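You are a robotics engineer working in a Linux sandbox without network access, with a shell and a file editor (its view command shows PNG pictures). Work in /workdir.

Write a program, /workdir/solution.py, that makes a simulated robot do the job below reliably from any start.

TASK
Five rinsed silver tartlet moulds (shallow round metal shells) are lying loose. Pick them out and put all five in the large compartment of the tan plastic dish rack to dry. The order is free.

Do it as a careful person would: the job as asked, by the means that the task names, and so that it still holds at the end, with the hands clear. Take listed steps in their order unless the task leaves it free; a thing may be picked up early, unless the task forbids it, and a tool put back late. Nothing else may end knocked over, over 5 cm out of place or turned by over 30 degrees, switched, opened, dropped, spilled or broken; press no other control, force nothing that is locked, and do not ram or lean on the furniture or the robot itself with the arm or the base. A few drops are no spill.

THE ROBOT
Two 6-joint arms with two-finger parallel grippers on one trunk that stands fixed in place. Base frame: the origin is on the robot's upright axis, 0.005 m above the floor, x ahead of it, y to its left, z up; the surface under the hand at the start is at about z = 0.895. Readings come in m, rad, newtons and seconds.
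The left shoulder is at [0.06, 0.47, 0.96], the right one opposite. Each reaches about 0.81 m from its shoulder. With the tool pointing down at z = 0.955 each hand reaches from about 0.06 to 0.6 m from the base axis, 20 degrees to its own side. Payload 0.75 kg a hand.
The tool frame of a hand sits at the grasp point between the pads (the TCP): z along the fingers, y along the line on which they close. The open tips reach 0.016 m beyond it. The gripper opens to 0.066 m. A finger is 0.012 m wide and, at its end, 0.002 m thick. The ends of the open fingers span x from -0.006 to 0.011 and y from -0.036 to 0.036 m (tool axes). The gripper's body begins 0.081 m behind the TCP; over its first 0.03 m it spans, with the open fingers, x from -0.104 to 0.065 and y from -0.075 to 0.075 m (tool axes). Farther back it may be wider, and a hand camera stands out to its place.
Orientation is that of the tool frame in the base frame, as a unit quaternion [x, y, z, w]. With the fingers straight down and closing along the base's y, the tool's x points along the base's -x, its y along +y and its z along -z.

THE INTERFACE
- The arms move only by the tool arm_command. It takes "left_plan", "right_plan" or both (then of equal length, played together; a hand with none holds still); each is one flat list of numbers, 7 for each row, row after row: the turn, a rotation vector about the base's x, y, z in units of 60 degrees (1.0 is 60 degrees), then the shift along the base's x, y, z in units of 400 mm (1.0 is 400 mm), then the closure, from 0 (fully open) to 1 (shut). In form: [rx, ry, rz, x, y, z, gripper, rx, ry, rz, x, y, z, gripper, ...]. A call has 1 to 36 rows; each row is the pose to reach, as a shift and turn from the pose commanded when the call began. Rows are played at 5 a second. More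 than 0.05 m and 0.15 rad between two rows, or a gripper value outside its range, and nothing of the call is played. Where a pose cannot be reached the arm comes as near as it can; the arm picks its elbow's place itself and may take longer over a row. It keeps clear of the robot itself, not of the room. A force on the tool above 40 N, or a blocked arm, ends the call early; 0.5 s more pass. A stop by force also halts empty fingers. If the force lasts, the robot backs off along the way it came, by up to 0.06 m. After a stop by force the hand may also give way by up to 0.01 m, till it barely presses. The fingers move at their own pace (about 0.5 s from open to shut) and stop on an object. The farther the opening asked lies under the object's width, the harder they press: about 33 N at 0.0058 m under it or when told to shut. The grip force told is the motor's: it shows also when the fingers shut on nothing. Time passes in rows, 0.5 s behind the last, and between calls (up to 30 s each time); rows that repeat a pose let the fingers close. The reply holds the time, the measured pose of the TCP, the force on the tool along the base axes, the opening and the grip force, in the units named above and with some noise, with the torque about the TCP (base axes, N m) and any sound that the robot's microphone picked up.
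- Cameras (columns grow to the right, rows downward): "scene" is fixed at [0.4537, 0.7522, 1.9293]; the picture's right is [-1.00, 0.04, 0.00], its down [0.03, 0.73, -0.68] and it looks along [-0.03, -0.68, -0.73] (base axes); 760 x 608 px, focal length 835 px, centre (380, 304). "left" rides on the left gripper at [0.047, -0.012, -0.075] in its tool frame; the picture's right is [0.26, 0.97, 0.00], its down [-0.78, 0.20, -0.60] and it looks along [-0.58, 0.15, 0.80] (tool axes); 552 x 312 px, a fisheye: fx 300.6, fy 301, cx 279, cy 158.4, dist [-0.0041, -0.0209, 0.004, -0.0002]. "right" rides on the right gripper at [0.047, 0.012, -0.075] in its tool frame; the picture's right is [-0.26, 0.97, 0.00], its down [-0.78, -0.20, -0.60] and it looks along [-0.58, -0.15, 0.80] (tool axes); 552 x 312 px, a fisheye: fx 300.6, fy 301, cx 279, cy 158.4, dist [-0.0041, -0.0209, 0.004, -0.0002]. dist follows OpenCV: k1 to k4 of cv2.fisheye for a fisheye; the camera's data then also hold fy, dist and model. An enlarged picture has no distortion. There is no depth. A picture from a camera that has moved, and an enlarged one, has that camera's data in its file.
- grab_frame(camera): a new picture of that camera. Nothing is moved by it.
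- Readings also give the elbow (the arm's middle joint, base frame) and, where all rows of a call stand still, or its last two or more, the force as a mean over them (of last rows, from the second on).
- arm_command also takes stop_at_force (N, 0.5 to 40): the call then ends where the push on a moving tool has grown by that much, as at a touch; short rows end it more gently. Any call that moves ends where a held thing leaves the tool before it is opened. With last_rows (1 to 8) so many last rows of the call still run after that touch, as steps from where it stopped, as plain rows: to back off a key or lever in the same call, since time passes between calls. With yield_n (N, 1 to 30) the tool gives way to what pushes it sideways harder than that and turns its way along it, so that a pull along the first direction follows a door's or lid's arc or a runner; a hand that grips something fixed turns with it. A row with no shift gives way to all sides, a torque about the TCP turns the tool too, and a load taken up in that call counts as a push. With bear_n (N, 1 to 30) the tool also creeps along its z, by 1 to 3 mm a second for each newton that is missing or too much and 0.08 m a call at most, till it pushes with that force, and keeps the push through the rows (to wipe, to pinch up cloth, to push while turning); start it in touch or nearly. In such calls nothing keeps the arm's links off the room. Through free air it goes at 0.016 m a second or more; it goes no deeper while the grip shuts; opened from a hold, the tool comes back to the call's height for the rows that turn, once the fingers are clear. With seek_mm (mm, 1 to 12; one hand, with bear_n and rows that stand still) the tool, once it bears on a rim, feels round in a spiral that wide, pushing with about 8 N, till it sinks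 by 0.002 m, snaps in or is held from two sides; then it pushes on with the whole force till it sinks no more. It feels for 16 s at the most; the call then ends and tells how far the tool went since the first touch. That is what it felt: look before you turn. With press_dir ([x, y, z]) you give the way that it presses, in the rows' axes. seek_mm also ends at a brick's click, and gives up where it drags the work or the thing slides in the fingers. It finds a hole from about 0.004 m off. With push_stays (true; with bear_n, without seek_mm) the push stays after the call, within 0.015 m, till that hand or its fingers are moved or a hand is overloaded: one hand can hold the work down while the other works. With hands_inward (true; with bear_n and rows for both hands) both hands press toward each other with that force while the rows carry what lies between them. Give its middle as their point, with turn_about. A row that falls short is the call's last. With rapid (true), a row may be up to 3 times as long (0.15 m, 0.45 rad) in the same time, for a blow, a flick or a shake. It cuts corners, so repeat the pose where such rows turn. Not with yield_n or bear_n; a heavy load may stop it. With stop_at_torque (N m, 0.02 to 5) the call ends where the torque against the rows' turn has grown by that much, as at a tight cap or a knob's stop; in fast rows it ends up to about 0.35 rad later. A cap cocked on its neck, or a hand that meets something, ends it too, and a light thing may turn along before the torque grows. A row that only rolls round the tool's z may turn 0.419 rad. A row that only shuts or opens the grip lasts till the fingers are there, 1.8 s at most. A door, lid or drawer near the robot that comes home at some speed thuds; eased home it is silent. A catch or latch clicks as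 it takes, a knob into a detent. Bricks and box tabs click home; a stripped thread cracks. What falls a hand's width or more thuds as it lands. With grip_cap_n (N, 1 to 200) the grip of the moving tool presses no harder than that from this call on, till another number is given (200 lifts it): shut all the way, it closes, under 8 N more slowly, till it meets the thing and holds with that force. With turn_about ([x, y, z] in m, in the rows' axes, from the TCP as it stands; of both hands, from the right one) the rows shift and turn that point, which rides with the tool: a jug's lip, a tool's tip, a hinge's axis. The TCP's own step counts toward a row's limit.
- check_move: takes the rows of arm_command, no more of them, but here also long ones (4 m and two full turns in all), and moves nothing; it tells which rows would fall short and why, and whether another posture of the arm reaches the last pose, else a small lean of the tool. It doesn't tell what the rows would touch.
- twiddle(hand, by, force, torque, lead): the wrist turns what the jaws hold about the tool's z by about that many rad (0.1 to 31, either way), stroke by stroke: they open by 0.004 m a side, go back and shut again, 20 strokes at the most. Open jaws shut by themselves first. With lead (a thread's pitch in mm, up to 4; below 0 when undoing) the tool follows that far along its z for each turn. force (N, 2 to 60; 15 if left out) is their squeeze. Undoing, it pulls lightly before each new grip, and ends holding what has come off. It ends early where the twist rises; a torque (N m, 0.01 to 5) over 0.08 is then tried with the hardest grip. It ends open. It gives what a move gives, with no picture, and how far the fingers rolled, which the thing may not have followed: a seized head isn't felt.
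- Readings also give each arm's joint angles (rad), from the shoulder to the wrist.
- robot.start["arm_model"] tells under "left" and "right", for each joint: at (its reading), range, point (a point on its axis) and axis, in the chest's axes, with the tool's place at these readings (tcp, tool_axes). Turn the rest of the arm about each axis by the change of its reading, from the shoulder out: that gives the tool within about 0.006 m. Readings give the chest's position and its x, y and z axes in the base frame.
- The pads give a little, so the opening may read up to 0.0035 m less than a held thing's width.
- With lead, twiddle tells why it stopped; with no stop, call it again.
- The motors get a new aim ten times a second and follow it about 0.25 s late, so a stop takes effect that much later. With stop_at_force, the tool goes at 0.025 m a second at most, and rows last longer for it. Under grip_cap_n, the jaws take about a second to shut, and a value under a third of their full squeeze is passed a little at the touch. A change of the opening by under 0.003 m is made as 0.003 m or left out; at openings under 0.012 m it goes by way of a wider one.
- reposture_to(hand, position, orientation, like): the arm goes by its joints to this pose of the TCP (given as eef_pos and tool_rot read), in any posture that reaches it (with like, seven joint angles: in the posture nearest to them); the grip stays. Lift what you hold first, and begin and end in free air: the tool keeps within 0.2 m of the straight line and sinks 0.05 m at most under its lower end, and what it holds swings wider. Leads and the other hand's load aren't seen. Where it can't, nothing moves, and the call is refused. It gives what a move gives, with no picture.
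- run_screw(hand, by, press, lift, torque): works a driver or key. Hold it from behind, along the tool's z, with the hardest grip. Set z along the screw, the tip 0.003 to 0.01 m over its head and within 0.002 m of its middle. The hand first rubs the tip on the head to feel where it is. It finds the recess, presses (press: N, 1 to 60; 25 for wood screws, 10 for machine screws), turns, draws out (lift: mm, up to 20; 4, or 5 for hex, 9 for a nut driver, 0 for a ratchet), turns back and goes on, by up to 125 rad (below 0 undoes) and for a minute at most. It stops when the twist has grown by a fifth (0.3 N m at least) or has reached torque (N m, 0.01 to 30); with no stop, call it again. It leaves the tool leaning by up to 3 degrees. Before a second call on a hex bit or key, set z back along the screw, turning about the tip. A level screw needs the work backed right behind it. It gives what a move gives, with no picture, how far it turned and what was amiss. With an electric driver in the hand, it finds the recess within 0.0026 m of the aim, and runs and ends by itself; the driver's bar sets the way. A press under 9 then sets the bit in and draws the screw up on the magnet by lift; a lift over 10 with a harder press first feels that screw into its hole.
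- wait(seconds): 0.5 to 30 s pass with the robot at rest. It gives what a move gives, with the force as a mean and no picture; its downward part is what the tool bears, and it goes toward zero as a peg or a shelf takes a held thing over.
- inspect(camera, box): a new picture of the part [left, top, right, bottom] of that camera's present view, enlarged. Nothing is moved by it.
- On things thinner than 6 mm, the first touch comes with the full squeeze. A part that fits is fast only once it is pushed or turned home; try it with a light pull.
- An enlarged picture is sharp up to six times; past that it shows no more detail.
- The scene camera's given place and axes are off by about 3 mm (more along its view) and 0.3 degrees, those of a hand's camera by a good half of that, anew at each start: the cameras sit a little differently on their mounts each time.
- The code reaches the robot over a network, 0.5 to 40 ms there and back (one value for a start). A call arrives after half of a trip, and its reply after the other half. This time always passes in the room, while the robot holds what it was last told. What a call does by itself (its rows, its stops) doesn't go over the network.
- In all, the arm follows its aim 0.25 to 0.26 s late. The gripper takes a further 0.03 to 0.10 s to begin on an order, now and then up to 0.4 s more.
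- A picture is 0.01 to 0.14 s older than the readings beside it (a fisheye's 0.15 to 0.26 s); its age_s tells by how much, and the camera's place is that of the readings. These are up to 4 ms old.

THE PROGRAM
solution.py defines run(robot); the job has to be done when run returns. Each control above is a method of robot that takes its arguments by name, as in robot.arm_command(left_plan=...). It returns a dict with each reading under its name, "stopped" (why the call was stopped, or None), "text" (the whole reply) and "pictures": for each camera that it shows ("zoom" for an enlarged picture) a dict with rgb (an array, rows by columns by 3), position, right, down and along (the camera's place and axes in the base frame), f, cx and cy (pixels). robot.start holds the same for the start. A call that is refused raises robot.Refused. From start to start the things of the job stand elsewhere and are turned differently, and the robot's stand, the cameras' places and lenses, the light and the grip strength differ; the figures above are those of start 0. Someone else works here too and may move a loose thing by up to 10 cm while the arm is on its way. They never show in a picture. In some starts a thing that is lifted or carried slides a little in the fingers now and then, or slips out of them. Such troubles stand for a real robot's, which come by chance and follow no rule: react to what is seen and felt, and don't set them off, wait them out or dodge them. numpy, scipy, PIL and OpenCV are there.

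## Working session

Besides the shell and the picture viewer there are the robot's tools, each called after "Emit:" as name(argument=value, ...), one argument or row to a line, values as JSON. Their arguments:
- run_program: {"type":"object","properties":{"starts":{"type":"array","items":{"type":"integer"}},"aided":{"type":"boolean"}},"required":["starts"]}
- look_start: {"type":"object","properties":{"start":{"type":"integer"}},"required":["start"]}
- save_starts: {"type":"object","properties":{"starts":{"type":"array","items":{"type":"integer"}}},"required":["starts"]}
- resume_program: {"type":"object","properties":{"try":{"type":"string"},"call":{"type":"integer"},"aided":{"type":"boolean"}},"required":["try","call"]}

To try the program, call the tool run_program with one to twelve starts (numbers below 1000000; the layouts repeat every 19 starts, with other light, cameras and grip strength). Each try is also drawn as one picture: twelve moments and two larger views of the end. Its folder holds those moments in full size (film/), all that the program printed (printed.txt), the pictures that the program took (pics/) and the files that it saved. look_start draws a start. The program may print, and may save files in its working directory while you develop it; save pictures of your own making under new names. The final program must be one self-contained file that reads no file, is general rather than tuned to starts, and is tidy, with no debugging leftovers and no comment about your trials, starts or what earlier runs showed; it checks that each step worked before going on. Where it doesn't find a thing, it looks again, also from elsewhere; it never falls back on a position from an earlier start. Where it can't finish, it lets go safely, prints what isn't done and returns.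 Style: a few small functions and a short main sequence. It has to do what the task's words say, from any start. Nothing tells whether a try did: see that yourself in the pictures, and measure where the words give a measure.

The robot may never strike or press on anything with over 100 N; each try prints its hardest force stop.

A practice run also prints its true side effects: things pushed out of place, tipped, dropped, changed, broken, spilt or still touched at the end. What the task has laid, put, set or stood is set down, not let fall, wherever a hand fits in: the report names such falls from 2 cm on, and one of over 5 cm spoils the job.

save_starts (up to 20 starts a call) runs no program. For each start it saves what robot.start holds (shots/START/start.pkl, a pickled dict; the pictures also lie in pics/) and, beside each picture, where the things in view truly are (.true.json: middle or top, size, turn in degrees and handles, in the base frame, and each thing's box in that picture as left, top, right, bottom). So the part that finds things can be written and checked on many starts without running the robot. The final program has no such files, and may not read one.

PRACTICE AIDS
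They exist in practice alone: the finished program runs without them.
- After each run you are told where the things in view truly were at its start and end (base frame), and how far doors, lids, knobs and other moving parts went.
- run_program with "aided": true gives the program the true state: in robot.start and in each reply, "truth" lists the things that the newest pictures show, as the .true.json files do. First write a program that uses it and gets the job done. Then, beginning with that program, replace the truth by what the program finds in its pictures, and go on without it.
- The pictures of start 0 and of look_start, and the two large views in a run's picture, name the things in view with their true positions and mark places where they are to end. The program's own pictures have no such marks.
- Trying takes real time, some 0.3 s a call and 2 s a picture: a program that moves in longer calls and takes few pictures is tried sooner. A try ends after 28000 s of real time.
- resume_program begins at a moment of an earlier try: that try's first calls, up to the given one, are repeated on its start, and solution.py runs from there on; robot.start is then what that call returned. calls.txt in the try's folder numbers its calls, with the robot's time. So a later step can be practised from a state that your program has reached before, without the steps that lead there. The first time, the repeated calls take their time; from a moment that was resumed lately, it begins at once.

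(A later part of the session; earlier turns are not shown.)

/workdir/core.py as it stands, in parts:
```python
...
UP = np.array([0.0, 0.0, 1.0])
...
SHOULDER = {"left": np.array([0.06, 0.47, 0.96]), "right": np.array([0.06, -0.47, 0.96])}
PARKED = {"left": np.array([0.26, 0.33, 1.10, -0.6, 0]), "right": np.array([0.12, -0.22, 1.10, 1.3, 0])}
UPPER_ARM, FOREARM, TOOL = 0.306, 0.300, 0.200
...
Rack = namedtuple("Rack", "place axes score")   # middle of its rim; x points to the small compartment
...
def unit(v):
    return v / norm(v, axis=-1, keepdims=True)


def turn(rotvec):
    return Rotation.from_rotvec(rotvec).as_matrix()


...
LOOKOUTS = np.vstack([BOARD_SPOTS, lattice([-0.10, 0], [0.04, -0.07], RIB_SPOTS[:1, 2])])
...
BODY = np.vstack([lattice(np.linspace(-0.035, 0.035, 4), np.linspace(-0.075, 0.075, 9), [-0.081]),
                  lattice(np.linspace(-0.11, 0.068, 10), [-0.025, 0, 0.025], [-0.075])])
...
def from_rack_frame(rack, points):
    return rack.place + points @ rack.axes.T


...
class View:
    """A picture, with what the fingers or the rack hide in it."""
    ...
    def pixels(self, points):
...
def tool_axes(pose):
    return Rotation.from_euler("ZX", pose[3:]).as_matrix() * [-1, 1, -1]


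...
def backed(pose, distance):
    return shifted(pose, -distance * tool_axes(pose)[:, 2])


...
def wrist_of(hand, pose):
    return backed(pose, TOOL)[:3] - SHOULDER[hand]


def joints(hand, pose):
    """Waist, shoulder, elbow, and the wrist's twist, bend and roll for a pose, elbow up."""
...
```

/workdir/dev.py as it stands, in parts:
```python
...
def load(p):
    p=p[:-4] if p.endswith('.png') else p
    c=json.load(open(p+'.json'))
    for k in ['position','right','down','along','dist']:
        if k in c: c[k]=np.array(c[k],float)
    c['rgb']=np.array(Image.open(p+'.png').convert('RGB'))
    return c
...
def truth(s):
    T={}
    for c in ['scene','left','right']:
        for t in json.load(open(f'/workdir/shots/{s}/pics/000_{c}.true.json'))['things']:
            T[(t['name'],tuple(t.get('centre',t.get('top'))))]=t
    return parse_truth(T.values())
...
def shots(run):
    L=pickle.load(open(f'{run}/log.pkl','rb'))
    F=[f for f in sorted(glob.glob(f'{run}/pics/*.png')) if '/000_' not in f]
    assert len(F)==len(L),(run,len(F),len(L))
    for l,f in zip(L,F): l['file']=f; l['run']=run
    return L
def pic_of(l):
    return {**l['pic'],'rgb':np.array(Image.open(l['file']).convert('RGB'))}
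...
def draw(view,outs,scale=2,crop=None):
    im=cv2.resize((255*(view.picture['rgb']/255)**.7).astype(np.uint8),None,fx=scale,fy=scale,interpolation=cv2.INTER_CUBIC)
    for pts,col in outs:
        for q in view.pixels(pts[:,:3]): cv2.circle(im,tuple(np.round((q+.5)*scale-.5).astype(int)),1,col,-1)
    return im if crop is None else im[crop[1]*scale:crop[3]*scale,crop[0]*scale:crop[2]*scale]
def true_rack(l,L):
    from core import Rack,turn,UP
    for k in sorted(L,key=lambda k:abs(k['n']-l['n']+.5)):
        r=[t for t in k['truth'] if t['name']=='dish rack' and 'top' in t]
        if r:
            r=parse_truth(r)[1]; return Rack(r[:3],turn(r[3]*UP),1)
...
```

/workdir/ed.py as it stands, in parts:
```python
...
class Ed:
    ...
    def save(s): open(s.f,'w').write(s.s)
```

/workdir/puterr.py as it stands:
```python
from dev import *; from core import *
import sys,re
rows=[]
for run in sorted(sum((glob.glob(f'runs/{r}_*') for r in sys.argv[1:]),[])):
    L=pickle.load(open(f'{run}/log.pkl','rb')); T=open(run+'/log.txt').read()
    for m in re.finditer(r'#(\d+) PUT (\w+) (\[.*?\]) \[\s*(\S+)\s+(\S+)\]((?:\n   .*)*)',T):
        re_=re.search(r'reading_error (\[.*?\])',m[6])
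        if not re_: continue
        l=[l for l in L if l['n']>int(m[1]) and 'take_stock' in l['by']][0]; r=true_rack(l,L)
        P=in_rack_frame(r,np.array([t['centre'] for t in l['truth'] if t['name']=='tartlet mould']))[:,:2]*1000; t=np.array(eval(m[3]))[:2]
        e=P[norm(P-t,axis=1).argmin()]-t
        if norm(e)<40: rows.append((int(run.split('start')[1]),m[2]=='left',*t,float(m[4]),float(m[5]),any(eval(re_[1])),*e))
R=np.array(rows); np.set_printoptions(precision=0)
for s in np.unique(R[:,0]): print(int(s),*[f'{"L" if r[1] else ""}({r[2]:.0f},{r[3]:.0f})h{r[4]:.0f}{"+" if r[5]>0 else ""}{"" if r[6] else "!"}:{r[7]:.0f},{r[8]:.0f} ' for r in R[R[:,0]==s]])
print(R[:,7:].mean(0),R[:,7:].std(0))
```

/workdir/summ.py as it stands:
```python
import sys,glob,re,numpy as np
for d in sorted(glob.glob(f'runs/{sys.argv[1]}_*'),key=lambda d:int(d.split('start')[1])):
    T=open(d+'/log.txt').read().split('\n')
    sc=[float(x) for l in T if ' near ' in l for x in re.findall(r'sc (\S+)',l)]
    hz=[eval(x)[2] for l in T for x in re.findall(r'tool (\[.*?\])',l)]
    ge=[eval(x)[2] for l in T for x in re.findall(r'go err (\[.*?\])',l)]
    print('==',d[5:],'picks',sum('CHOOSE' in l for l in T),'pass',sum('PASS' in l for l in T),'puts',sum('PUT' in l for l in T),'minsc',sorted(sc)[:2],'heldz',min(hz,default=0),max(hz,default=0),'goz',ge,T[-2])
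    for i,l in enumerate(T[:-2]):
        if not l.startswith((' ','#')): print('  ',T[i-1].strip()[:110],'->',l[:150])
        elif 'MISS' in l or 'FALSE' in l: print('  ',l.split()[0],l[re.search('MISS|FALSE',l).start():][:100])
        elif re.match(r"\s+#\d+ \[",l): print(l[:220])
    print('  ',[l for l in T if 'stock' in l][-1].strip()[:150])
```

Emit:
run_program(
  starts=[106,115,116,117,118,119,120,121,123,125],
  aided=true,
)

```text
start 106: the program ran to its end; ended at 298 s after 160 calls; force stops 0; side effects: none; picture: runs/019_start106/film.png
truly, at the start (base frame, m): tartlet mould middle [0.366, -0.093, 0.911], turned -99.0 degrees; dish rack top [0.453, -0.367, 0.904], turned -87.0 degrees; tartlet mould middle [0.418, -0.017, 0.911], turned -97.0 degrees; tartlet mould middle [0.457, -0.117, 0.911], turned -96.0 degrees; tartlet mould middle [0.589, -0.017, 0.911], turned 169.0 degrees; tartlet mould middle [0.561, -0.127, 0.911], turned -97.0 degrees; dish rack middle [0.493, -0.364, 0.939], turned -87.0 degrees; washing-up liquid cap middle [0.648, 0.585, 1.079], turned -107.0 degrees; scouring pad middle [0.603, -0.263, 0.961], turned -87.0 degrees; washing-up liquid bottle middle [0.648, 0.585, 0.983], turned -107.0 degrees; steel beaker middle [0.612, -0.378, 0.956], turned -87.0 degrees; dishwasher power button middle [0.285, -0.165, 0.719], slid to -0.0 (shut 0.0, open 0.003)
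truly, at the end (base frame, m): tartlet mould middle [0.378, -0.317, 0.951], turned -4.0 degrees; dish rack top [0.454, -0.369, 0.904], turned -87.0 degrees; tartlet mould middle [0.517, -0.465, 0.951], turned 177.0 degrees; tartlet mould middle [0.381, -0.47, 0.951], turned 144.0 degrees; tartlet mould middle [0.441, -0.385, 0.951], turned 115.0 degrees; tartlet mould middle [0.509, -0.32, 0.951], turned -44.0 degrees; eco button middle [0.27, -0.295, 0.719], slid to -0.0 (shut 0.0, open 0.003); dishwasher power button middle [0.285, -0.165, 0.719], slid to -0.0 (shut 0.0, open 0.003); hot wash button middle [0.266, -0.329, 0.719], slid to -0.0 (shut 0.0, open 0.003); quick wash button middle [0.262, -0.364, 0.719], slid to -0.0 (shut 0.0, open 0.003); dish rack middle [0.494, -0.366, 0.939], turned -87.0 degrees
truly, parts that move: dishwasher power button slides from 0 (shut) to 3 (open) mm: -0 at the start, -0 to -0 on the way, -0 at the end; microwave door turns from 0 (shut) to 100 (open) degrees: 0 at the start, 0 to 0 on the way, 0 at the end; tap spout turns from -20 (shut) to 75 (open) degrees: 0 at the start, 0 to 0 on the way, 0 at the end; tap lever turns from 0 (shut) to 28 (open) degrees: -0 at the start, -0 to -0 on the way, -0 at the end; eco button slides from 0 (shut) to 3 (open) mm: -0 at the start, -0 to -0 on the way, -0 at the end; hot wash button slides from 0 (shut) to 3 (open) mm: -0 at the start, -0 to -0 on the way, -0 at the end; quick wash button slides from 0 (shut) to 3 (open) mm: -0 at the start, -0 to -0 on the way, -0 at the end

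start 115: the program ran to its end; ended at 467 s after 253 calls; force stops 0; side effects: none; picture: runs/019_start115/film.png
truly, at the start (base frame, m): tartlet mould middle [0.33, 0.123, 0.907], turned -91.0 degrees; dish rack top [0.468, -0.095, 0.899], turned -89.0 degrees; tartlet mould middle [0.371, 0.205, 0.907], turned -89.0 degrees; tartlet mould middle [0.424, 0.112, 0.907], turned -88.0 degrees; tartlet mould middle [0.475, 0.205, 0.907], turned -89.0 degrees; tartlet mould middle [0.624, 0.217, 0.907], turned -158.0 degrees; microwave door middle [0.516, -0.478, 1.036], turned to 0.0 degrees (shut 0.0, open 100.0); microwave power dial middle [0.494, -0.703, 1.09], turned to 180.0 degrees (shut 0.0, open 180.0); chopping board middle [0.639, -0.526, 1.175], turned -87.0 degrees; cheese board middle [0.639, -0.526, 1.189], turned -92.0 degrees; microwave timer dial middle [0.494, -0.703, 0.991], turned to 0.0 degrees (shut 0.0, open 300.0); microwave turntable middle [0.666, -0.482, 0.941], turned to 0.0 degrees (shut 0.0, open 90.0); scouring pad middle [0.621, 0.004, 0.957], turned -89.0 degrees; dish rack middle [0.508, -0.094, 0.934], turned -89.0 degrees
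truly, at the end (base frame, m): tartlet mould middle [0.389, -0.212, 0.947], turned 113.0 degrees; dish rack top [0.469, -0.107, 0.899], turned -89.0 degrees; tartlet mould middle [0.524, -0.074, 0.947], turned -160.0 degrees; tartlet mould middle [0.537, -0.209, 0.947], turned 159.0 degrees; tartlet mould middle [0.391, -0.067, 0.947], turned -67.0 degrees; tartlet mould middle [0.462, -0.155, 0.947], turned 100.0 degrees; tap spout middle [0.664, 0.413, 0.985], turned to 0.0 degrees (shut -20.0, open 75.0); dish rack middle [0.509, -0.106, 0.934], turned -89.0 degrees
truly, parts that move: microwave door turns from 0 (shut) to 100 (open) degrees: 0 at the start, 0 to 0 on the way, 0 at the end; microwave power dial turns from 0 (shut) to 180 (open) degrees: 180 at the start, 180 to 180 on the way, 180 at the end; microwave timer dial turns from 0 (shut) to 300 (open) degrees: 0 at the start, 0 to 0 on the way, 0 at the end; microwave turntable turns from 0 (shut) to 90 (open) degrees: 0 at the start, 0 to 0 on the way, 0 at the end; tap spout turns from -20 (shut) to 75 (open) degrees: 0 at the start, 0 to 0 on the way, 0 at the end; tap lever turns from 0 (shut) to 28 (open) degrees: -0 at the start, -0 to -0 on the way, -0 at the end

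start 116: the program ran to its end; ended at 458 s after 251 calls; force stops 0; side effects: none; picture: runs/019_start116/film.png
truly, at the start (base frame, m): tartlet mould middle [0.383, 0.12, 0.916], turned -89.0 degrees; dish rack top [0.518, -0.126, 0.908], turned -80.0 degrees; tartlet mould middle [0.419, 0.205, 0.916], turned -86.0 degrees; tartlet mould middle [0.477, 0.114, 0.916], turned -85.0 degrees; tartlet mould middle [0.524, 0.21, 0.916], turned -86.0 degrees; tartlet mould middle [0.581, 0.124, 0.916], turned -86.0 degrees; microwave door middle [0.598, -0.47, 1.045], turned to 0.0 degrees (shut 0.0, open 100.0); microwave power dial middle [0.588, -0.696, 1.099], turned to 180.0 degrees (shut 0.0, open 180.0); microwave timer dial middle [0.588, -0.696, 1.0], turned to 0.0 degrees (shut 0.0, open 300.0); chopping board middle [0.724, -0.512, 1.184], turned -84.0 degrees; cheese board middle [0.724, -0.512, 1.198], turned -89.0 degrees
truly, at the end (base frame, m): tartlet mould middle [0.457, -0.235, 0.956], turned 115.0 degrees; dish rack top [0.518, -0.126, 0.908], turned -80.0 degrees; tartlet mould middle [0.566, -0.071, 0.956], turned -159.0 degrees; tartlet mould middle [0.432, -0.086, 0.956], turned -91.0 degrees; tartlet mould middle [0.592, -0.213, 0.956], turned 121.0 degrees; tartlet mould middle [0.508, -0.151, 0.956], turned 165.0 degrees
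truly, parts that move: microwave door turns from 0 (shut) to 100 (open) degrees: 0 at the start, 0 to 0 on the way, 0 at the end; microwave power dial turns from 0 (shut) to 180 (open) degrees: 180 at the start, 180 to 180 on the way, 180 at the end; microwave timer dial turns from 0 (shut) to 300 (open) degrees: 0 at the start, 0 to 0 on the way, 0 at the end; dishwasher start button slides from 0 (shut) to 3 (open) mm: -0 at the start, -0 to -0 on the way, -0 at the end; quick wash button slides from 0 (shut) to 3 (open) mm: -0 at the start, -0 to -0 on the way, -0 at the end; dishwasher power button slides from 0 (shut) to 3 (open) mm: -0 at the start, -0 to -0 on the way, -0 at the end; tap spout turns from -20 (shut) to 75 (open) degrees: 0 at the start, 0 to 0 on the way, 0 at the end; tap lever turns from 0 (shut) to 28 (open) degrees: -0 at the start, -0 to -0 on the way, -0 at the end

start 117: the program ran to its end; ended at 439 s after 238 calls; force stops 0; side effects: none; picture: runs/019_start117/film.png
truly, at the start (base frame, m): tartlet mould middle [0.345, 0.061, 0.906], turned -86.0 degrees; dish rack top [0.501, -0.144, 0.899], turned -84.0 degrees; tartlet mould middle [0.378, 0.146, 0.906], turned -84.0 degrees; tartlet mould middle [0.438, 0.058, 0.906], turned -83.0 degrees; tartlet mould middle [0.597, 0.197, 0.906], turned -75.0 degrees; tartlet mould middle [0.542, 0.072, 0.906], turned -84.0 degrees; microwave door middle [0.581, -0.521, 1.035], turned to 0.0 degrees (shut 0.0, open 100.0); microwave power dial middle [0.579, -0.748, 1.09], turned to 180.0 degrees (shut 0.0, open 180.0); chopping board middle [0.708, -0.559, 1.174], turned -82.0 degrees; cheese board middle [0.708, -0.559, 1.188], turned -87.0 degrees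; microwave timer dial middle [0.579, -0.748, 0.991], turned to 0.0 degrees (shut 0.0, open 300.0)
truly, at the end (base frame, m): tartlet mould middle [0.553, -0.112, 0.946], turned -68.0 degrees; dish rack top [0.5, -0.155, 0.899], turned -83.0 degrees; tartlet mould middle [0.434, -0.265, 0.946], turned 118.0 degrees; tartlet mould middle [0.495, -0.195, 0.946], turned -157.0 degrees; tartlet mould middle [0.418, -0.126, 0.946], turned -86.0 degrees; tartlet mould middle [0.574, -0.246, 0.946], turned -173.0 degrees; tap spout middle [0.652, 0.379, 0.984], turned to 0.0 degrees (shut -20.0, open 75.0); quick wash button middle [0.304, -0.227, 0.714], slid to -0.0 (shut 0.0, open 0.003); dishwasher start button middle [0.311, -0.286, 0.714], slid to -0.0 (shut 0.0, open 0.003)
truly, parts that move: microwave door turns from 0 (shut) to 100 (open) degrees: 0 at the start, 0 to 0 on the way, 0 at the end; microwave power dial turns from 0 (shut) to 180 (open) degrees: 180 at the start, 180 to 180 on the way, 180 at the end; microwave timer dial turns from 0 (shut) to 300 (open) degrees: 0 at the start, 0 to 0 on the way, 0 at the end; tap spout turns from -20 (shut) to 75 (open) degrees: 0 at the start, 0 to 0 on the way, 0 at the end; eco button slides from 0 (shut) to 3 (open) mm: -0 at the start, -0 to -0 on the way, -0 at the end; tap lever turns from 0 (shut) to 28 (open) degrees: -0 at the start, -0 to -0 on the way, -0 at the end; dishwasher power button slides from 0 (shut) to 3 (open) mm: -0 at the start, -0 to -0 on the way, -0 at the end; quick wash button slides from 0 (shut) to 3 (open) mm: -0 at the start, -0 to -0 on the way, -0 at the end

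start 118: the program ran to its end; ended at 577 s after 305 calls; force stops 0; side effects: none; picture: runs/019_start118/film.png
truly, at the start (base frame, m): tartlet mould middle [0.336, 0.189, 0.907], turned -95.0 degrees; dish rack top [0.447, -0.08, 0.899], turned -92.0 degrees; tartlet mould middle [0.381, 0.269, 0.907], turned -92.0 degrees; tartlet mould middle [0.428, 0.172, 0.907], turned -91.0 degrees; tartlet mould middle [0.485, 0.262, 0.907], turned -92.0 degrees; tartlet mould middle [0.606, 0.156, 0.907], turned -9.0 degrees; microwave door middle [0.485, -0.422, 1.036], turned to 0.0 degrees (shut 0.0, open 100.0); microwave power dial middle [0.449, -0.646, 1.09], turned to 180.0 degrees (shut 0.0, open 180.0); microwave timer dial middle [0.449, -0.646, 0.991], turned to 0.0 degrees (shut 0.0, open 300.0); chopping board middle [0.605, -0.477, 1.174], turned -90.0 degrees; cheese board middle [0.605, -0.477, 1.189], turned -95.0 degrees; microwave turntable middle [0.635, -0.436, 0.941], turned to 0.0 degrees (shut 0.0, open 90.0); tap spout middle [0.686, 0.458, 0.985], turned to 0.0 degrees (shut -20.0, open 75.0); cutlery kitchen drawer middle [0.452, -0.612, 0.765], slid to 0.0 (shut 0.0, open 0.384)
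truly, at the end (base frame, m): tartlet mould middle [0.507, -0.18, 0.947], turned 156.0 degrees; dish rack top [0.447, -0.081, 0.899], turned -92.0 degrees; tartlet mould middle [0.369, -0.034, 0.947], turned -108.0 degrees; tartlet mould middle [0.366, -0.175, 0.947], turned 77.0 degrees; tartlet mould middle [0.439, -0.101, 0.947], turned 145.0 degrees; tartlet mould middle [0.51, -0.042, 0.947], turned -70.0 degrees; dishwasher start button middle [0.251, -0.15, 0.714], slid to -0.0 (shut 0.0, open 0.003); microwave door middle [0.485, -0.422, 1.036], turned to 0.0 degrees (shut 0.0, open 100.0); dish rack middle [0.487, -0.083, 0.934], turned -92.0 degrees; quick wash button middle [0.253, -0.09, 0.714], slid to -0.0 (shut 0.0, open 0.003); hot wash button middle [0.254, -0.055, 0.714], slid to -0.0 (shut 0.0, open 0.003); dishwasher power button middle [0.26, 0.11, 0.714], slid to -0.0 (shut 0.0, open 0.003)
truly, parts that move: microwave door turns from 0 (shut) to 100 (open) degrees: 0 at the start, 0 to 0 on the way, 0 at the end; microwave power dial turns from 0 (shut) to 180 (open) degrees: 180 at the start, 180 to 180 on the way, 180 at the end; microwave timer dial turns from 0 (shut) to 300 (open) degrees: 0 at the start, 0 to 0 on the way, 0 at the end; microwave turntable turns from 0 (shut) to 90 (open) degrees: 0 at the start, 0 to 0 on the way, 0 at the end; tap spout turns from -20 (shut) to 75 (open) degrees: 0 at the start, 0 to 0 on the way, 0 at the end; cutlery kitchen drawer slides from 0 (shut) to 384 (open) mm: 0 at the start, 0 to 0 on the way, 0 at the end; dishwasher power button slides from 0 (shut) to 3 (open) mm: -0 at the start, -0 to -0 on the way, -0 at the end; dishwasher start button slides from 0 (shut) to 3 (open) mm: -0 at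 the start, -0 to -0 on the way, -0 at the end

start 119: the program ran to its end; ended at 443 s after 237 calls; force stops 0; side effects: none; picture: runs/019_start119/film.png
truly, at the start (base frame, m): tartlet mould middle [0.361, 0.106, 0.91], turned -97.0 degrees; dish rack top [0.478, -0.124, 0.902], turned -94.0 degrees; tartlet mould middle [0.408, 0.184, 0.91], turned -94.0 degrees; tartlet mould middle [0.453, 0.086, 0.91], turned -93.0 degrees; tartlet mould middle [0.595, 0.19, 0.91], turned -94.0 degrees; tartlet mould middle [0.557, 0.081, 0.91], turned -94.0 degrees; microwave door middle [0.491, -0.509, 1.038], turned to 0.0 degrees (shut 0.0, open 100.0); microwave power dial middle [0.449, -0.732, 1.093], turned to 180.0 degrees (shut 0.0, open 180.0); chopping board middle [0.61, -0.568, 1.177], turned -92.0 degrees; cheese board middle [0.61, -0.568, 1.191], turned -97.0 degrees; microwave timer dial middle [0.449, -0.732, 0.994], turned to 0.0 degrees (shut 0.0, open 300.0); microwave turntable middle [0.641, -0.528, 0.943], turned to 0.0 degrees (shut 0.0, open 90.0)
truly, at the end (base frame, m): tartlet mould middle [0.466, -0.148, 0.949], turned -133.0 degrees; dish rack top [0.478, -0.124, 0.902], turned -94.0 degrees; tartlet mould middle [0.535, -0.084, 0.949], turned -162.0 degrees; tartlet mould middle [0.396, -0.219, 0.949], turned 107.0 degrees; tartlet mould middle [0.532, -0.228, 0.949], turned 112.0 degrees; tartlet mould middle [0.401, -0.082, 0.949], turned -31.0 degrees; dish rack middle [0.518, -0.127, 0.937], turned -94.0 degrees
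truly, parts that move: microwave door turns from 0 (shut) to 100 (open) degrees: 0 at the start, 0 to 0 on the way, 0 at the end; microwave power dial turns from 0 (shut) to 180 (open) degrees: 180 at the start, 180 to 180 on the way, 180 at the end; microwave timer dial turns from 0 (shut) to 300 (open) degrees: 0 at the start, 0 to 0 on the way, 0 at the end; microwave turntable turns from 0 (shut) to 90 (open) degrees: 0 at the start, 0 to 0 on the way, 0 at the end; tap spout turns from -20 (shut) to 75 (open) degrees: 0 at the start, 0 to 0 on the way, 0 at the end; tap lever turns from 0 (shut) to 28 (open) degrees: -0 at the start, -0 to -0 on the way, -0 at the end

start 120: the program ran to its end; ended at 303 s after 160 calls; force stops 0; side effects: none; picture: runs/019_start120/film.png
truly, at the start (base frame, m): tartlet mould middle [0.364, -0.2, 0.917], turned -98.0 degrees; dish rack top [0.474, -0.433, 0.909], turned -96.0 degrees; tartlet mould middle [0.414, -0.123, 0.917], turned -96.0 degrees; tartlet mould middle [0.455, -0.222, 0.917], turned -95.0 degrees; tartlet mould middle [0.518, -0.136, 0.917], turned -96.0 degrees; tartlet mould middle [0.652, -0.198, 0.917], turned -70.0 degrees; washing-up liquid cap middle [0.633, 0.483, 1.084], turned -106.0 degrees; dish rack middle [0.514, -0.437, 0.944], turned -96.0 degrees; washing-up liquid bottle middle [0.633, 0.483, 0.988], turned -106.0 degrees; coffee maker switch middle [0.584, 0.626, 0.918], turned to -10.0 degrees (shut -10.0, open 10.0); coffee filter middle [0.667, 0.664, 1.148], turned -100.0 degrees; coffee jug middle [0.647, 0.668, 1.002], turned 170.0 degrees; scouring pad middle [0.638, -0.353, 0.967], turned -96.0 degrees
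truly, at the end (base frame, m): tartlet mould middle [0.4, -0.388, 0.957], turned -16.0 degrees; dish rack top [0.474, -0.437, 0.909], turned -95.0 degrees; tartlet mould middle [0.524, -0.542, 0.957], turned -145.0 degrees; tartlet mould middle [0.389, -0.531, 0.957], turned 158.0 degrees; tartlet mould middle [0.535, -0.407, 0.957], turned -79.0 degrees; tartlet mould middle [0.459, -0.468, 0.957], turned -79.0 degrees; washing-up liquid cap middle [0.633, 0.483, 1.084], turned -106.0 degrees; dishwasher power button middle [0.284, -0.274, 0.724], slid to -0.0 (shut 0.0, open 0.003); washing-up liquid bottle middle [0.633, 0.483, 0.988], turned -106.0 degrees; eco button middle [0.272, -0.403, 0.724], slid to -0.0 (shut 0.0, open 0.003)
truly, parts that move: coffee maker switch turns from -10 (shut) to 10 (open) degrees: -10 at the start, -10 to -10 on the way, -10 at the end; dishwasher power button slides from 0 (shut) to 3 (open) mm: -0 at the start, -0 to -0 on the way, -0 at the end; microwave door turns from 0 (shut) to 100 (open) degrees: 0 at the start, 0 to 0 on the way, 0 at the end; tap spout turns from -20 (shut) to 75 (open) degrees: 0 at the start, 0 to 0 on the way, 0 at the end; tap lever turns from 0 (shut) to 28 (open) degrees: -0 at the start, -0 to -0 on the way, -0 at the end; eco button slides from 0 (shut) to 3 (open) mm: -0 at the start, -0 to -0 on the way, -0 at the end

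start 121: the program ran to its end; ended at 325 s after 168 calls; force stops 0; side effects: none; picture: runs/019_start121/film.png
truly, at the start (base frame, m): tartlet mould middle [0.338, -0.47, 0.907], turned -98.0 degrees; dish rack top [0.449, -0.703, 0.899], turned -96.0 degrees; tartlet mould middle [0.389, -0.394, 0.907], turned -96.0 degrees; tartlet mould middle [0.43, -0.493, 0.907], turned -95.0 degrees; tartlet mould middle [0.509, -0.376, 0.907], turned -12.0 degrees; tartlet mould middle [0.633, -0.436, 0.907], turned -15.0 degrees; coffee jug middle [0.622, 0.397, 0.992], turned 170.0 degrees; coffee maker switch middle [0.559, 0.355, 0.908], turned to -10.0 degrees (shut -10.0, open 10.0); scouring pad middle [0.612, -0.624, 0.956], turned -96.0 degrees; dish rack middle [0.488, -0.707, 0.934], turned -96.0 degrees; tap spout middle [0.705, -0.223, 0.985], turned to 0.0 degrees (shut -20.0, open 75.0); tap lever middle [0.763, -0.34, 1.0], turned to -0.0 degrees (shut 0.0, open 28.0)
truly, at the end (base frame, m): tartlet mould middle [0.506, -0.678, 0.947], turned -83.0 degrees; dish rack top [0.446, -0.711, 0.899], turned -94.0 degrees; tartlet mould middle [0.358, -0.806, 0.947], turned 155.0 degrees; tartlet mould middle [0.5, -0.815, 0.947], turned -151.0 degrees; tartlet mould middle [0.366, -0.679, 0.947], turned 107.0 degrees; tartlet mould middle [0.439, -0.749, 0.947], turned -104.0 degrees; coffee maker switch middle [0.559, 0.355, 0.908], turned to -10.0 degrees (shut -10.0, open 10.0); coffee jug middle [0.622, 0.397, 0.992], turned 170.0 degrees
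truly, parts that move: coffee maker switch turns from -10 (shut) to 10 (open) degrees: -10 at the start, -10 to -10 on the way, -10 at the end; tap spout turns from -20 (shut) to 75 (open) degrees: 0 at the start, 0 to 0 on the way, 0 at the end; tap lever turns from 0 (shut) to 28 (open) degrees: -0 at the start, -0 to -0 on the way, -0 at the end; dishwasher power button slides from 0 (shut) to 3 (open) mm: -0 at the start, -0 to -0 on the way, -0 at the end; eco button slides from 0 (shut) to 3 (open) mm: -0 at the start, -0 to -0 on the way, -0 at the end; microwave door turns from 0 (shut) to 100 (open) degrees: 0 at the start, 0 to 0 on the way, 0 at the end; microwave turntable turns from 0 (shut) to 90 (open) degrees: 0 at the start, 0 to 0 on the way, 0 at the end

start 123: the program ran to its end; ended at 404 s after 216 calls; force stops 0; side effects: none; picture: runs/019_start123/film.png
truly, at the start (base frame, m): tartlet mould middle [0.367, 0.167, 0.907], turned -88.0 degrees; dish rack top [0.517, -0.043, 0.899], turned -85.0 degrees; tartlet mould middle [0.403, 0.251, 0.907], turned -85.0 degrees; tartlet mould middle [0.461, 0.161, 0.907], turned -85.0 degrees; tartlet mould middle [0.508, 0.257, 0.907], turned -85.0 degrees; tartlet mould middle [0.648, 0.229, 0.907], turned 149.0 degrees; microwave door middle [0.587, -0.422, 1.035], turned to 0.0 degrees (shut 0.0, open 100.0); microwave power dial middle [0.578, -0.648, 1.09], turned to 180.0 degrees (shut 0.0, open 180.0); microwave timer dial middle [0.578, -0.648, 0.991], turned to 0.0 degrees (shut 0.0, open 300.0); tap spout middle [0.684, 0.475, 0.985], turned to 0.0 degrees (shut -20.0, open 75.0); chopping board middle [0.712, -0.463, 1.174], turned -83.0 degrees; cheese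 board middle [0.712, -0.463, 1.189], turned -88.0 degrees; tap lever middle [0.761, 0.371, 1.0], turned to -0.0 degrees (shut 0.0, open 28.0)
truly, at the end (base frame, m): tartlet mould middle [0.447, -0.139, 0.947], turned -117.0 degrees; dish rack top [0.517, -0.042, 0.899], turned -86.0 degrees; tartlet mould middle [0.572, 0.006, 0.947], turned -155.0 degrees; tartlet mould middle [0.508, -0.066, 0.947], turned -118.0 degrees; tartlet mould middle [0.583, -0.137, 0.947], turned 149.0 degrees; tartlet mould middle [0.437, -0.001, 0.947], turned 78.0 degrees
truly, parts that move: microwave door turns from 0 (shut) to 100 (open) degrees: 0 at the start, 0 to 0 on the way, 0 at the end; microwave power dial turns from 0 (shut) to 180 (open) degrees: 180 at the start, 180 to 180 on the way, 180 at the end; microwave timer dial turns from 0 (shut) to 300 (open) degrees: 0 at the start, 0 to 0 on the way, 0 at the end; tap spout turns from -20 (shut) to 75 (open) degrees: 0 at the start, 0 to 0 on the way, 0 at the end; tap lever turns from 0 (shut) to 28 (open) degrees: -0 at the start, -0 to -0 on the way, -0 at the end; dishwasher start button slides from 0 (shut) to 3 (open) mm: -0 at the start, -0 to -0 on the way, -0 at the end; quick wash button slides from 0 (shut) to 3 (open) mm: -0 at the start, -0 to -0 on the way, -0 at the end; dishwasher power button slides from 0 (shut) to 3 (open) mm: -0 at the start, -0 to -0 on the way, -0 at the end

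start 125: the program ran to its end; ended at 297 s after 160 calls; force stops 0; side effects: none; picture: runs/019_start125/film.png
truly, at the start (base frame, m): tartlet mould middle [0.366, -0.093, 0.924], turned -99.0 degrees; dish rack top [0.453, -0.367, 0.916], turned -87.0 degrees; tartlet mould middle [0.418, -0.017, 0.924], turned -97.0 degrees; tartlet mould middle [0.457, -0.117, 0.924], turned -96.0 degrees; tartlet mould middle [0.589, -0.017, 0.924], turned 169.0 degrees; tartlet mould middle [0.561, -0.127, 0.924], turned -97.0 degrees; dish rack middle [0.493, -0.364, 0.951], turned -87.0 degrees; washing-up liquid cap middle [0.648, 0.585, 1.091], turned -107.0 degrees; scouring pad middle [0.603, -0.263, 0.973], turned -87.0 degrees; washing-up liquid bottle middle [0.648, 0.585, 0.995], turned -107.0 degrees; steel beaker middle [0.612, -0.378, 0.968], turned -87.0 degrees
truly, at the end (base frame, m): tartlet mould middle [0.51, -0.334, 0.963], turned -101.0 degrees; dish rack top [0.453, -0.373, 0.916], turned -86.0 degrees; tartlet mould middle [0.375, -0.327, 0.963], turned -31.0 degrees; tartlet mould middle [0.388, -0.477, 0.963], turned 151.0 degrees; tartlet mould middle [0.438, -0.395, 0.963], turned 115.0 degrees; tartlet mould middle [0.515, -0.47, 0.963], turned -147.0 degrees; eco button middle [0.27, -0.295, 0.731], slid to -0.0 (shut 0.0, open 0.003); dishwasher power button middle [0.285, -0.165, 0.731], slid to -0.0 (shut 0.0, open 0.003); hot wash button middle [0.266, -0.329, 0.731], slid to -0.0 (shut 0.0, open 0.003); quick wash button middle [0.262, -0.364, 0.731], slid to -0.0 (shut 0.0, open 0.003); dish rack middle [0.493, -0.37, 0.951], turned -86.0 degrees
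truly, parts that move: dishwasher power button slides from 0 (shut) to 3 (open) mm: -0 at the start, -0 to -0 on the way, -0 at the end; microwave door turns from 0 (shut) to 100 (open) degrees: 0 at the start, 0 to 0 on the way, 0 at the end; tap lever turns from 0 (shut) to 28 (open) degrees: -0 at the start, -0 to -0 on the way, -0 at the end; tap spout turns from -20 (shut) to 75 (open) degrees: 0 at the start, 0 to 0 on the way, 0 at the end; microwave turntable turns from 0 (shut) to 90 (open) degrees: 0 at the start, 0 to 0 on the way, 0 at the end; eco button slides from 0 (shut) to 3 (open) mm: -0 at the start, -0 to -0 on the way, -0 at the end; hot wash button slides from 0 (shut) to 3 (open) mm: -0 at the start, -0 to -0 on the way, -0 at the end; quick wash button slides from 0 (shut) to 3 (open) mm: -0 at the start, -0 to -0 on the way, -0 at the end
```

```bash
cd /workdir && python summ.py 019; python puterr.py 019
```

```text
== 019_start106 picks 5 pass 0 puts 5 minsc [0.61, 0.62] heldz 17 23 goz [6, 7] maxF 26
   #160 stock loose [] stowed [[-117, -93], [18, -95], [-53, -14], [19, 47], [-112, 60]]
== 019_start115 picks 5 pass 5 puts 5 minsc [0.59, 0.6] heldz 11 25 goz [9, 3, -5, 8, 8] maxF 30
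   #253 stock loose [] stowed [[-122, -104], [16, 31], [-117, 44], [-48, -45], [25, -101]]
== 019_start116 picks 5 pass 5 puts 5 minsc [0.57, 0.6] heldz 15 24 goz [6] maxF 33
   #251 stock loose [] stowed [[17, -99], [-119, 52], [-119, -100], [-54, -25], [17, 44]]
== 019_start117 picks 5 pass 4 puts 5 minsc [0.62, 0.62] heldz 16 20 goz [] maxF 28
   #8 MISS [[345, 61, 918]]
   #57 MISS [[345, 61, 918]]
   #107 MISS [[345, 61, 918], [438, 58, 918]]
   #155 MISS [[345, 61, 918], [438, 58, 918]]
   #238 stock loose [] stowed [[-122, -99], [21, -99], [-52, -37], [-118, 42], [17, 38]]
== 019_start118 picks 6 pass 5 puts 5 minsc [0.0, 0.0] heldz 13 20 goz [] maxF 32
   #8 MISS [[428, 172, 919], [606, 156, 919]]
   #56 MISS [[485, 262, 919], [606, 156, 919]]
   #104 MISS [[485, 262, 919], [606, 156, 919]]
   #152 MISS [[485, 262, 919], [606, 156, 919]]
   #213 MISS [[485, 262, 919]]
   #232 near [567, 121, 945] sc 0.08 tilt 4 err [81, -141, 26] ttilt 0 -> the left hand does not find the mould
   #236 MISS [[485, 262, 919]]
   #305 stock loose [] stowed [[-52, -18], [18, -93], [-119, -94], [-123, 46], [16, 44]]
== 019_start119 picks 5 pass 4 puts 5 minsc [0.59, 0.6] heldz 13 20 goz [] maxF 33
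   #104 MISS [[356, 107, 922]]
   #202 MISS [[356, 107, 922]]
   #237 stock loose [] stowed [[-120, 39], [-117, -98], [18, -98], [-51, -24], [14, 45]]
== 019_start120 picks 5 pass 0 puts 5 minsc [0.58, 0.62] heldz 13 22 goz [] maxF 30
   #160 stock loose [] stowed [[19, -99], [-118, -100], [16, 37], [-53, -30], [-120, 45]]
== 019_start121 picks 6 pass 0 puts 5 minsc [0.38, 0.55] heldz 15 19 goz [5] maxF 28
   #71 near [437, -503, 936] sc 0.38 tilt 2 err [44, -67, 17] ttilt 0 -> the right hand does not find the mould
   #168 stock loose [] stowed [[22, -97], [-121, -96], [17, 41], [-45, -34], [-120, 28]]
== 019_start123 picks 5 pass 3 puts 5 minsc [0.41, 0.59] heldz 13 20 goz [6, 5, 6] maxF 33
   #216 stock loose [] stowed [[17, -101], [-117, 45], [-51, -25], [18, 41], [-118, -93]]
== 019_start125 picks 5 pass 0 puts 5 minsc [0.58, 0.6] heldz 16 23 goz [] maxF 28
   #160 stock loose [] stowed [[16, -100], [-56, -21], [20, 35], [-117, 55], [-114, -98]]
106 (-118,38)h-155:6,18  (17,-100)h71:1,1  (-118,-100)h-29:-0,3  (17,38)h128:0,8  (-55,-19)h93:1,4 
115 (17,38)h132:-1,-6  (-118,-100)h-0!:-1,-2  (-118,38)h41+:0,4  (17,-100)h50!:3,-1  (-49,-40)h89:1,-8 
116 (17,38)h128:1,8  (-118,-100)h11:-1,3  (17,-100)h56!:1,1  (-118,38)h185!:-0,8  (-52,-28)h95:-2,5 
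117 (-118,38)h184:-1,-1  (17,-100)h74:3,0  (-118,-100)h9!:-1,-1  (17,38)h136:1,-2  (-52,-31)h93:2,-8 
118 (-118,38)h185:-1,6  (17,-100)h64!:6,3  (-118,-100)h-5:0,3  (17,38)h134:-0,-1  (-58,-25)h85!:11,5 
119 (17,38)h129:-3,6  (-118,-100)h-3!:3,-0  (17,-100)h48!:4,0  (-118,38)h39+:-2,-1  (-49,-28)h88:-1,3 
120 (-118,38)h-167:2,0  (17,-100)h61:4,1  (-118,-100)h-40:2,-1  (17,38)h128:1,-3  (-55,-28)h81:3,-4 
121 (17,38)h64:0,-1  (-118,-100)h-9!:-3,-1  (17,-100)h41!:4,0  (-118,38)h-144:-4,-12  (-49,-31)h3!:5,-7 
123 (17,38)h133:2,5  L(-118,-91)h-177+:1,-2  (17,-100)h83:2,1  L(-118,38)h-181+:1,8  (-52,-25)h92:1,2 
125 (17,38)h108:3,-2  (-118,-100)h-0:6,-0  (-118,38)h-137:2,12  (17,-100)h51!:-2,-1  (-55,-22)h91:-1,1 
[1. 1.] [3. 5.]
```

```bash
cd /workdir && grep -e stock -e near -e CHOOSE runs/019_start118/log.txt | awk '{n=substr($1,2)+0} n>195 && n<265 || /stock/' | cut -c1-190; grep -B6 'sc 0.41' runs/019_start123/log.txt | cut -c1-130; python - <<'E'
from dev import *; from core import *
ims=[]
for run,n in (('runs/019_start118',56),('runs/019_start117',107),('runs/019_start119',104)):
    L=shots(run); l=[l for l in L if l['n']==n][0]; p=pic_of(l); v=View({**p,'position':p['position']+l['offset']},0.8)
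    r=true_rack(l,L); c=v.pixels(r.place+[0,.2,-.05]).astype(int); x=np.clip(c[0]-190,0,760-380); y=np.clip(c[1]-160,0,608-320)
    ims.append(draw(v,[(np.array([t['centre'] for t in l['truth'] if t['name']=='tartlet mould']),(255,0,0))],1,(x,y,x+380,y+320)))
Image.fromarray(np.hstack(ims)).save('pics/v.png')
E
```

```text
   #8 stock loose [(328, 190, 0.74), (371, 270, 0.65), (474, 263, 0.45)] stowed [] MISS [[428, 172, 919], [606, 156, 919]]
   #56 stock loose [(337, 195, 0.73), (427, 179, 0.57)] stowed [[-123, 45]] MISS [[485, 262, 919], [606, 156, 919]]
   #104 stock loose [(426, 180, 0.56)] stowed [[-123, 45], [18, -94]] MISS [[485, 262, 919], [606, 156, 919]]
   #152 stock loose [] stowed [[-123, 44], [-120, -95], [18, -95]] MISS [[485, 262, 919], [606, 156, 919]]
   #209 near [501, -44, 957] sc 0.73 tilt 3 err [-4, 2, -2] ttilt 0
   #213 stock loose [] stowed [[-119, -94], [-123, 45], [18, -94], [12, 38]] MISS [[485, 262, 919]]
   #216 near [298, 212, 904] sc 0.21 tilt 1 err [-187, -50, -15] ttilt 0
   #219 near [480, 207, 918] sc 0.00 tilt 0 err [-5, -55, -1] ttilt 0
   #222 near [598, 103, 898] sc 0.22 tilt 4 err [92, 149, -61] ttilt 0
   #225 near [555, 106, 919] sc 0.40 tilt 1 err [50, 152, -40] ttilt 0
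#228 CHOOSE left [555, 106, 919] [-156.   31.]
   #232 near [567, 121, 945] sc 0.08 tilt 4 err [81, -141, 26] ttilt 0
   #236 stock loose [] stowed [[-119, -94], [-122, 45], [18, -94], [11, 38]] MISS [[485, 262, 919]]
   #239 near [286, 211, 947] sc 0.09 tilt 2 err [-198, -51, 29] ttilt 0
   #242 near [460, 210, 906] sc 0.00 tilt 0 err [-25, -52, -13] ttilt 0
   #245 near [557, 132, 951] sc 0.34 tilt 3 err [72, -129, 32] ttilt 0
   #248 near [558, 95, 897] sc 0.39 tilt 1 err [53, 141, -62] ttilt 0
   #251 near [286, 296, 908] sc 0.22 tilt 3 err [-199, 34, -11] ttilt 0
   #254 near [480, 263, 920] sc 0.76 tilt 2 err [-5, 1, 1] ttilt 0
#257 CHOOSE left [480, 263, 920] [-116.   31.]
   #261 near [483, 270, 922] sc 0.76 tilt 3 err [-2, 7, 3] ttilt 0
   #264 near [484, 269, 921] sc 0.63 tilt 1 err [-1, 7, 2] ttilt 0
   #305 stock loose [] stowed [[-52, -18], [18, -93], [-119, -94], [-123, 46], [16, 44]]
   #126 reading_error [-2, -8, -7] [0.5  0.33 1.   0.73]
   #132 near [581, -136, 958] sc 0.61 tilt 3 err [-2, 0, -1] ttilt 0
   #136 TRUE changed [('tart', [583, -137, 947], 0)]
   #136 rack [559, -28, 977] 0.75 err [2, 11, 4]
   #136 stock loose [(650, 239, 0.61), (506, 166, 0.31)] stowed [[17, -101], [-118, -93], [17, 41]]
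#136 CHOOSE left [650, 239, 923] [-111.   31.]
   #140 near [690, 238, 932] sc 0.41 tilt 2 err [-12, 11, 13] ttilt 0
```

View /workdir/pics/v.png

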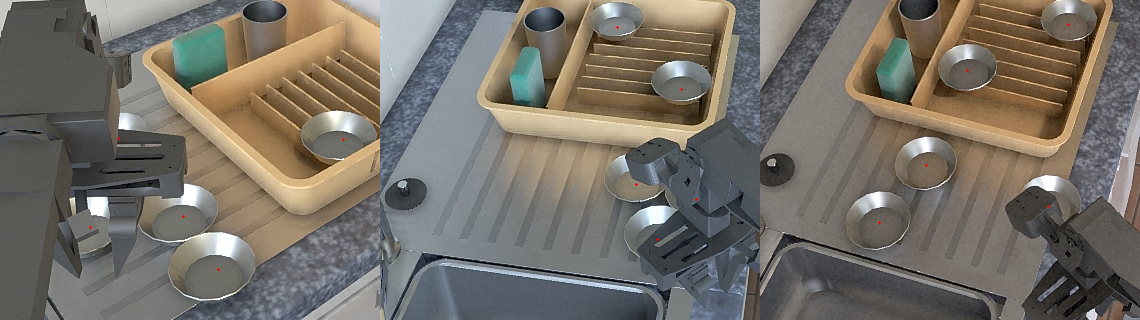

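```bash
cd /workdir && cat > t17.py <<'E'
from dev import *; from core import *
import os
C=[]
for s in sorted(map(int,os.listdir('shots'))):
    M,r=truth(s); C.append((s,np.array(json.load(open(f'shots/{s}/pics/000_scene.json'))['position']),Rack(r[:3],turn(r[3]*UP),1)))
for run in glob.glob('runs/01[479]_*'):
    l=[l for l in pickle.load(open(run+'/log.pkl','rb')) if 'rack' in l][0]; C.append((int(run.split('start')[1]),l['pic']['position'],Rack(*l['rack'])))
E=np.array([c[1] for c in C]); print(len(C),E.min(0),E.max(0),[(c[0],c[1].round(2).tolist()) for c in C if c[1][0]<.2])
def balls(hand,pose):
    w=wrist_of(hand,pose); side=unit(np.cross(UP,w)); e=SHOULDER[hand]+turn(joints(hand,pose)[1]*side)@(UPPER_ARM*UP); w=w+SHOULDER[hand]
    P=np.vstack([np.linspace(SHOULDER[hand],e,10),np.linspace(e,w,10),np.linspace(w,pose[:3],8),pose[:3]+(BODY-.02*UP)@tool_axes(pose).T])
    return P,np.r_[np.full(20,.06),np.full(8,.04),np.full(len(BODY),.03)]
for hand,pose in [('left',PARKED['left']),('left',[.12,.22,1.1,-1.3,0]),('left',[.16,.24,1.1,-1.15,0]),('right',PARKED['right'])]:
    P,R=balls(hand,np.array(pose)); out=[]
    for s,eye,rack in C:
        T=from_rack_frame(rack,LOOKOUTS); d=unit(T-eye); q=P-eye
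        gap=(norm(q[None]-(d@q.T)[...,None]*d[:,None],axis=-1)-R).min(1)
        out.append((round(gap.min()*1000),s,int((gap<0).sum())))
    print(hand,pose,sum(o[0]<0 for o in out),sorted(out)[:8])
E
python t17.py
```

```text
63 [-0.2124 -1.0783  1.515 ] [0.7302 0.9953 2.1708] [(3, [0.08, -0.64, 1.71]), (4, [0.1, -0.66, 1.72]), (20, [0.17, -0.83, 2.08]), (45, [-0.21, -0.92, 2.14]), (47, [0.09, -0.63, 1.68]), (66, [-0.0, 0.72, 1.92]), (123, [0.2, -0.62, 1.75]), (110, [0.19, 0.56, 1.65]), (118, [-0.14, 0.47, 1.55]), (117, [0.15, 0.82, 1.84])]
left [ 0.26  0.33  1.1  -0.6   0.  ] 17 [(-42, 118, 6), (-36, 66, 4), (-30, 110, 4), (-27, 16, 3), (-27, 117, 4), (-26, 77, 2), (-25, 119, 2), (-24, 18, 2)]
left [0.12, 0.22, 1.1, -1.3, 0] 1 [(-50, 118, 11), (63, 125, 0), (67, 66, 0), (75, 110, 0), (77, 117, 0), (79, 42, 0), (99, 16, 0), (102, 119, 0)]
left [0.16, 0.24, 1.1, -1.15, 0] 1 [(-50, 118, 12), (26, 66, 0), (31, 125, 0), (33, 117, 0), (34, 110, 0), (37, 42, 0), (53, 16, 0), (53, 119, 0)]
right [ 0.12 -0.22  1.1   1.3   0.  ] 0 [(20, 3, 0), (26, 111, 0), (35, 4, 0), (39, 47, 0), (50, 23, 0), (68, 45, 0), (92, 20, 0), (93, 9, 0)]
```

```bash
cd /workdir && cat >> t17.py <<'E'
AL={}
for s in sorted(map(int,os.listdir('shots'))): AL[s]=np.array(json.load(open(f'shots/{s}/pics/000_scene.json'))['along'])
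for run in glob.glob('runs/01[479]_*'): AL[int(run.split('start')[1])]=np.array(json.load(open(f'{run}/pics/000_scene.json'))['along'])
for hand in SHOULDER:
    rows=[]
    for s,eye,rack in C:
        row=[s]
        for w in np.sign(SHOULDER[hand][1])*np.array([-1.3,0,.5]):
            pose=np.array([*SHOULDER[hand]+turn(w*UP)@[.26,0,.14],w,0]); P,R=balls(hand,pose)
            T=from_rack_frame(rack,np.vstack([LOOKOUTS,[[-.18,-.16,0],[-.18,.16,0]]])); d=unit(T-eye); q=P-eye
            gap=(norm(q[None]-(d@q.T)[...,None]*d[:,None],axis=-1)-R).min()
            row+=[round(gap*1000),round(np.degrees(np.arccos(unit(backed(pose,.1)[:3]-eye)@AL[s])))]
        rows.append(row)
    print(hand,sorted(rows,key=lambda r:r[1])[:6],sorted(rows,key=lambda r:r[2])[:5])
E
python t17.py | tail -2
```

```text
left [[118, -55, 8, 28, 34, 24, 46], [66, 44, 14, -29, 17, 44, 25], [110, 51, 21, 2, 29, 85, 45], [125, 53, 14, 70, 20, 148, 26], [117, 54, 14, -24, 19, 61, 28], [77, 62, 22, -44, 16, -12, 31]] [[118, -55, 8, 28, 34, 24, 46], [37, 160, 12, 279, 15, 279, 17], [107, 170, 12, 225, 13, 270, 15], [20, 133, 13, 265, 15, 296, 17], [66, 44, 14, -29, 17, 44, 25]]
right [[3, 12, 10, -46, 22, 32, 33], [111, 16, 17, -56, 27, 34, 40], [4, 26, 9, -7, 23, 52, 34], [47, 30, 13, -42, 23, 39, 36], [23, 39, 15, -51, 26, 27, 38], [42, 56, 14, 102, 16, 181, 19]] [[4, 26, 9, -7, 23, 52, 34], [3, 12, 10, -46, 22, 32, 33], [125, 69, 10, 15, 9, 91, 11], [120, 84, 11, -27, 8, 58, 11], [11, 161, 12, 26, 19, 91, 21]]
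```

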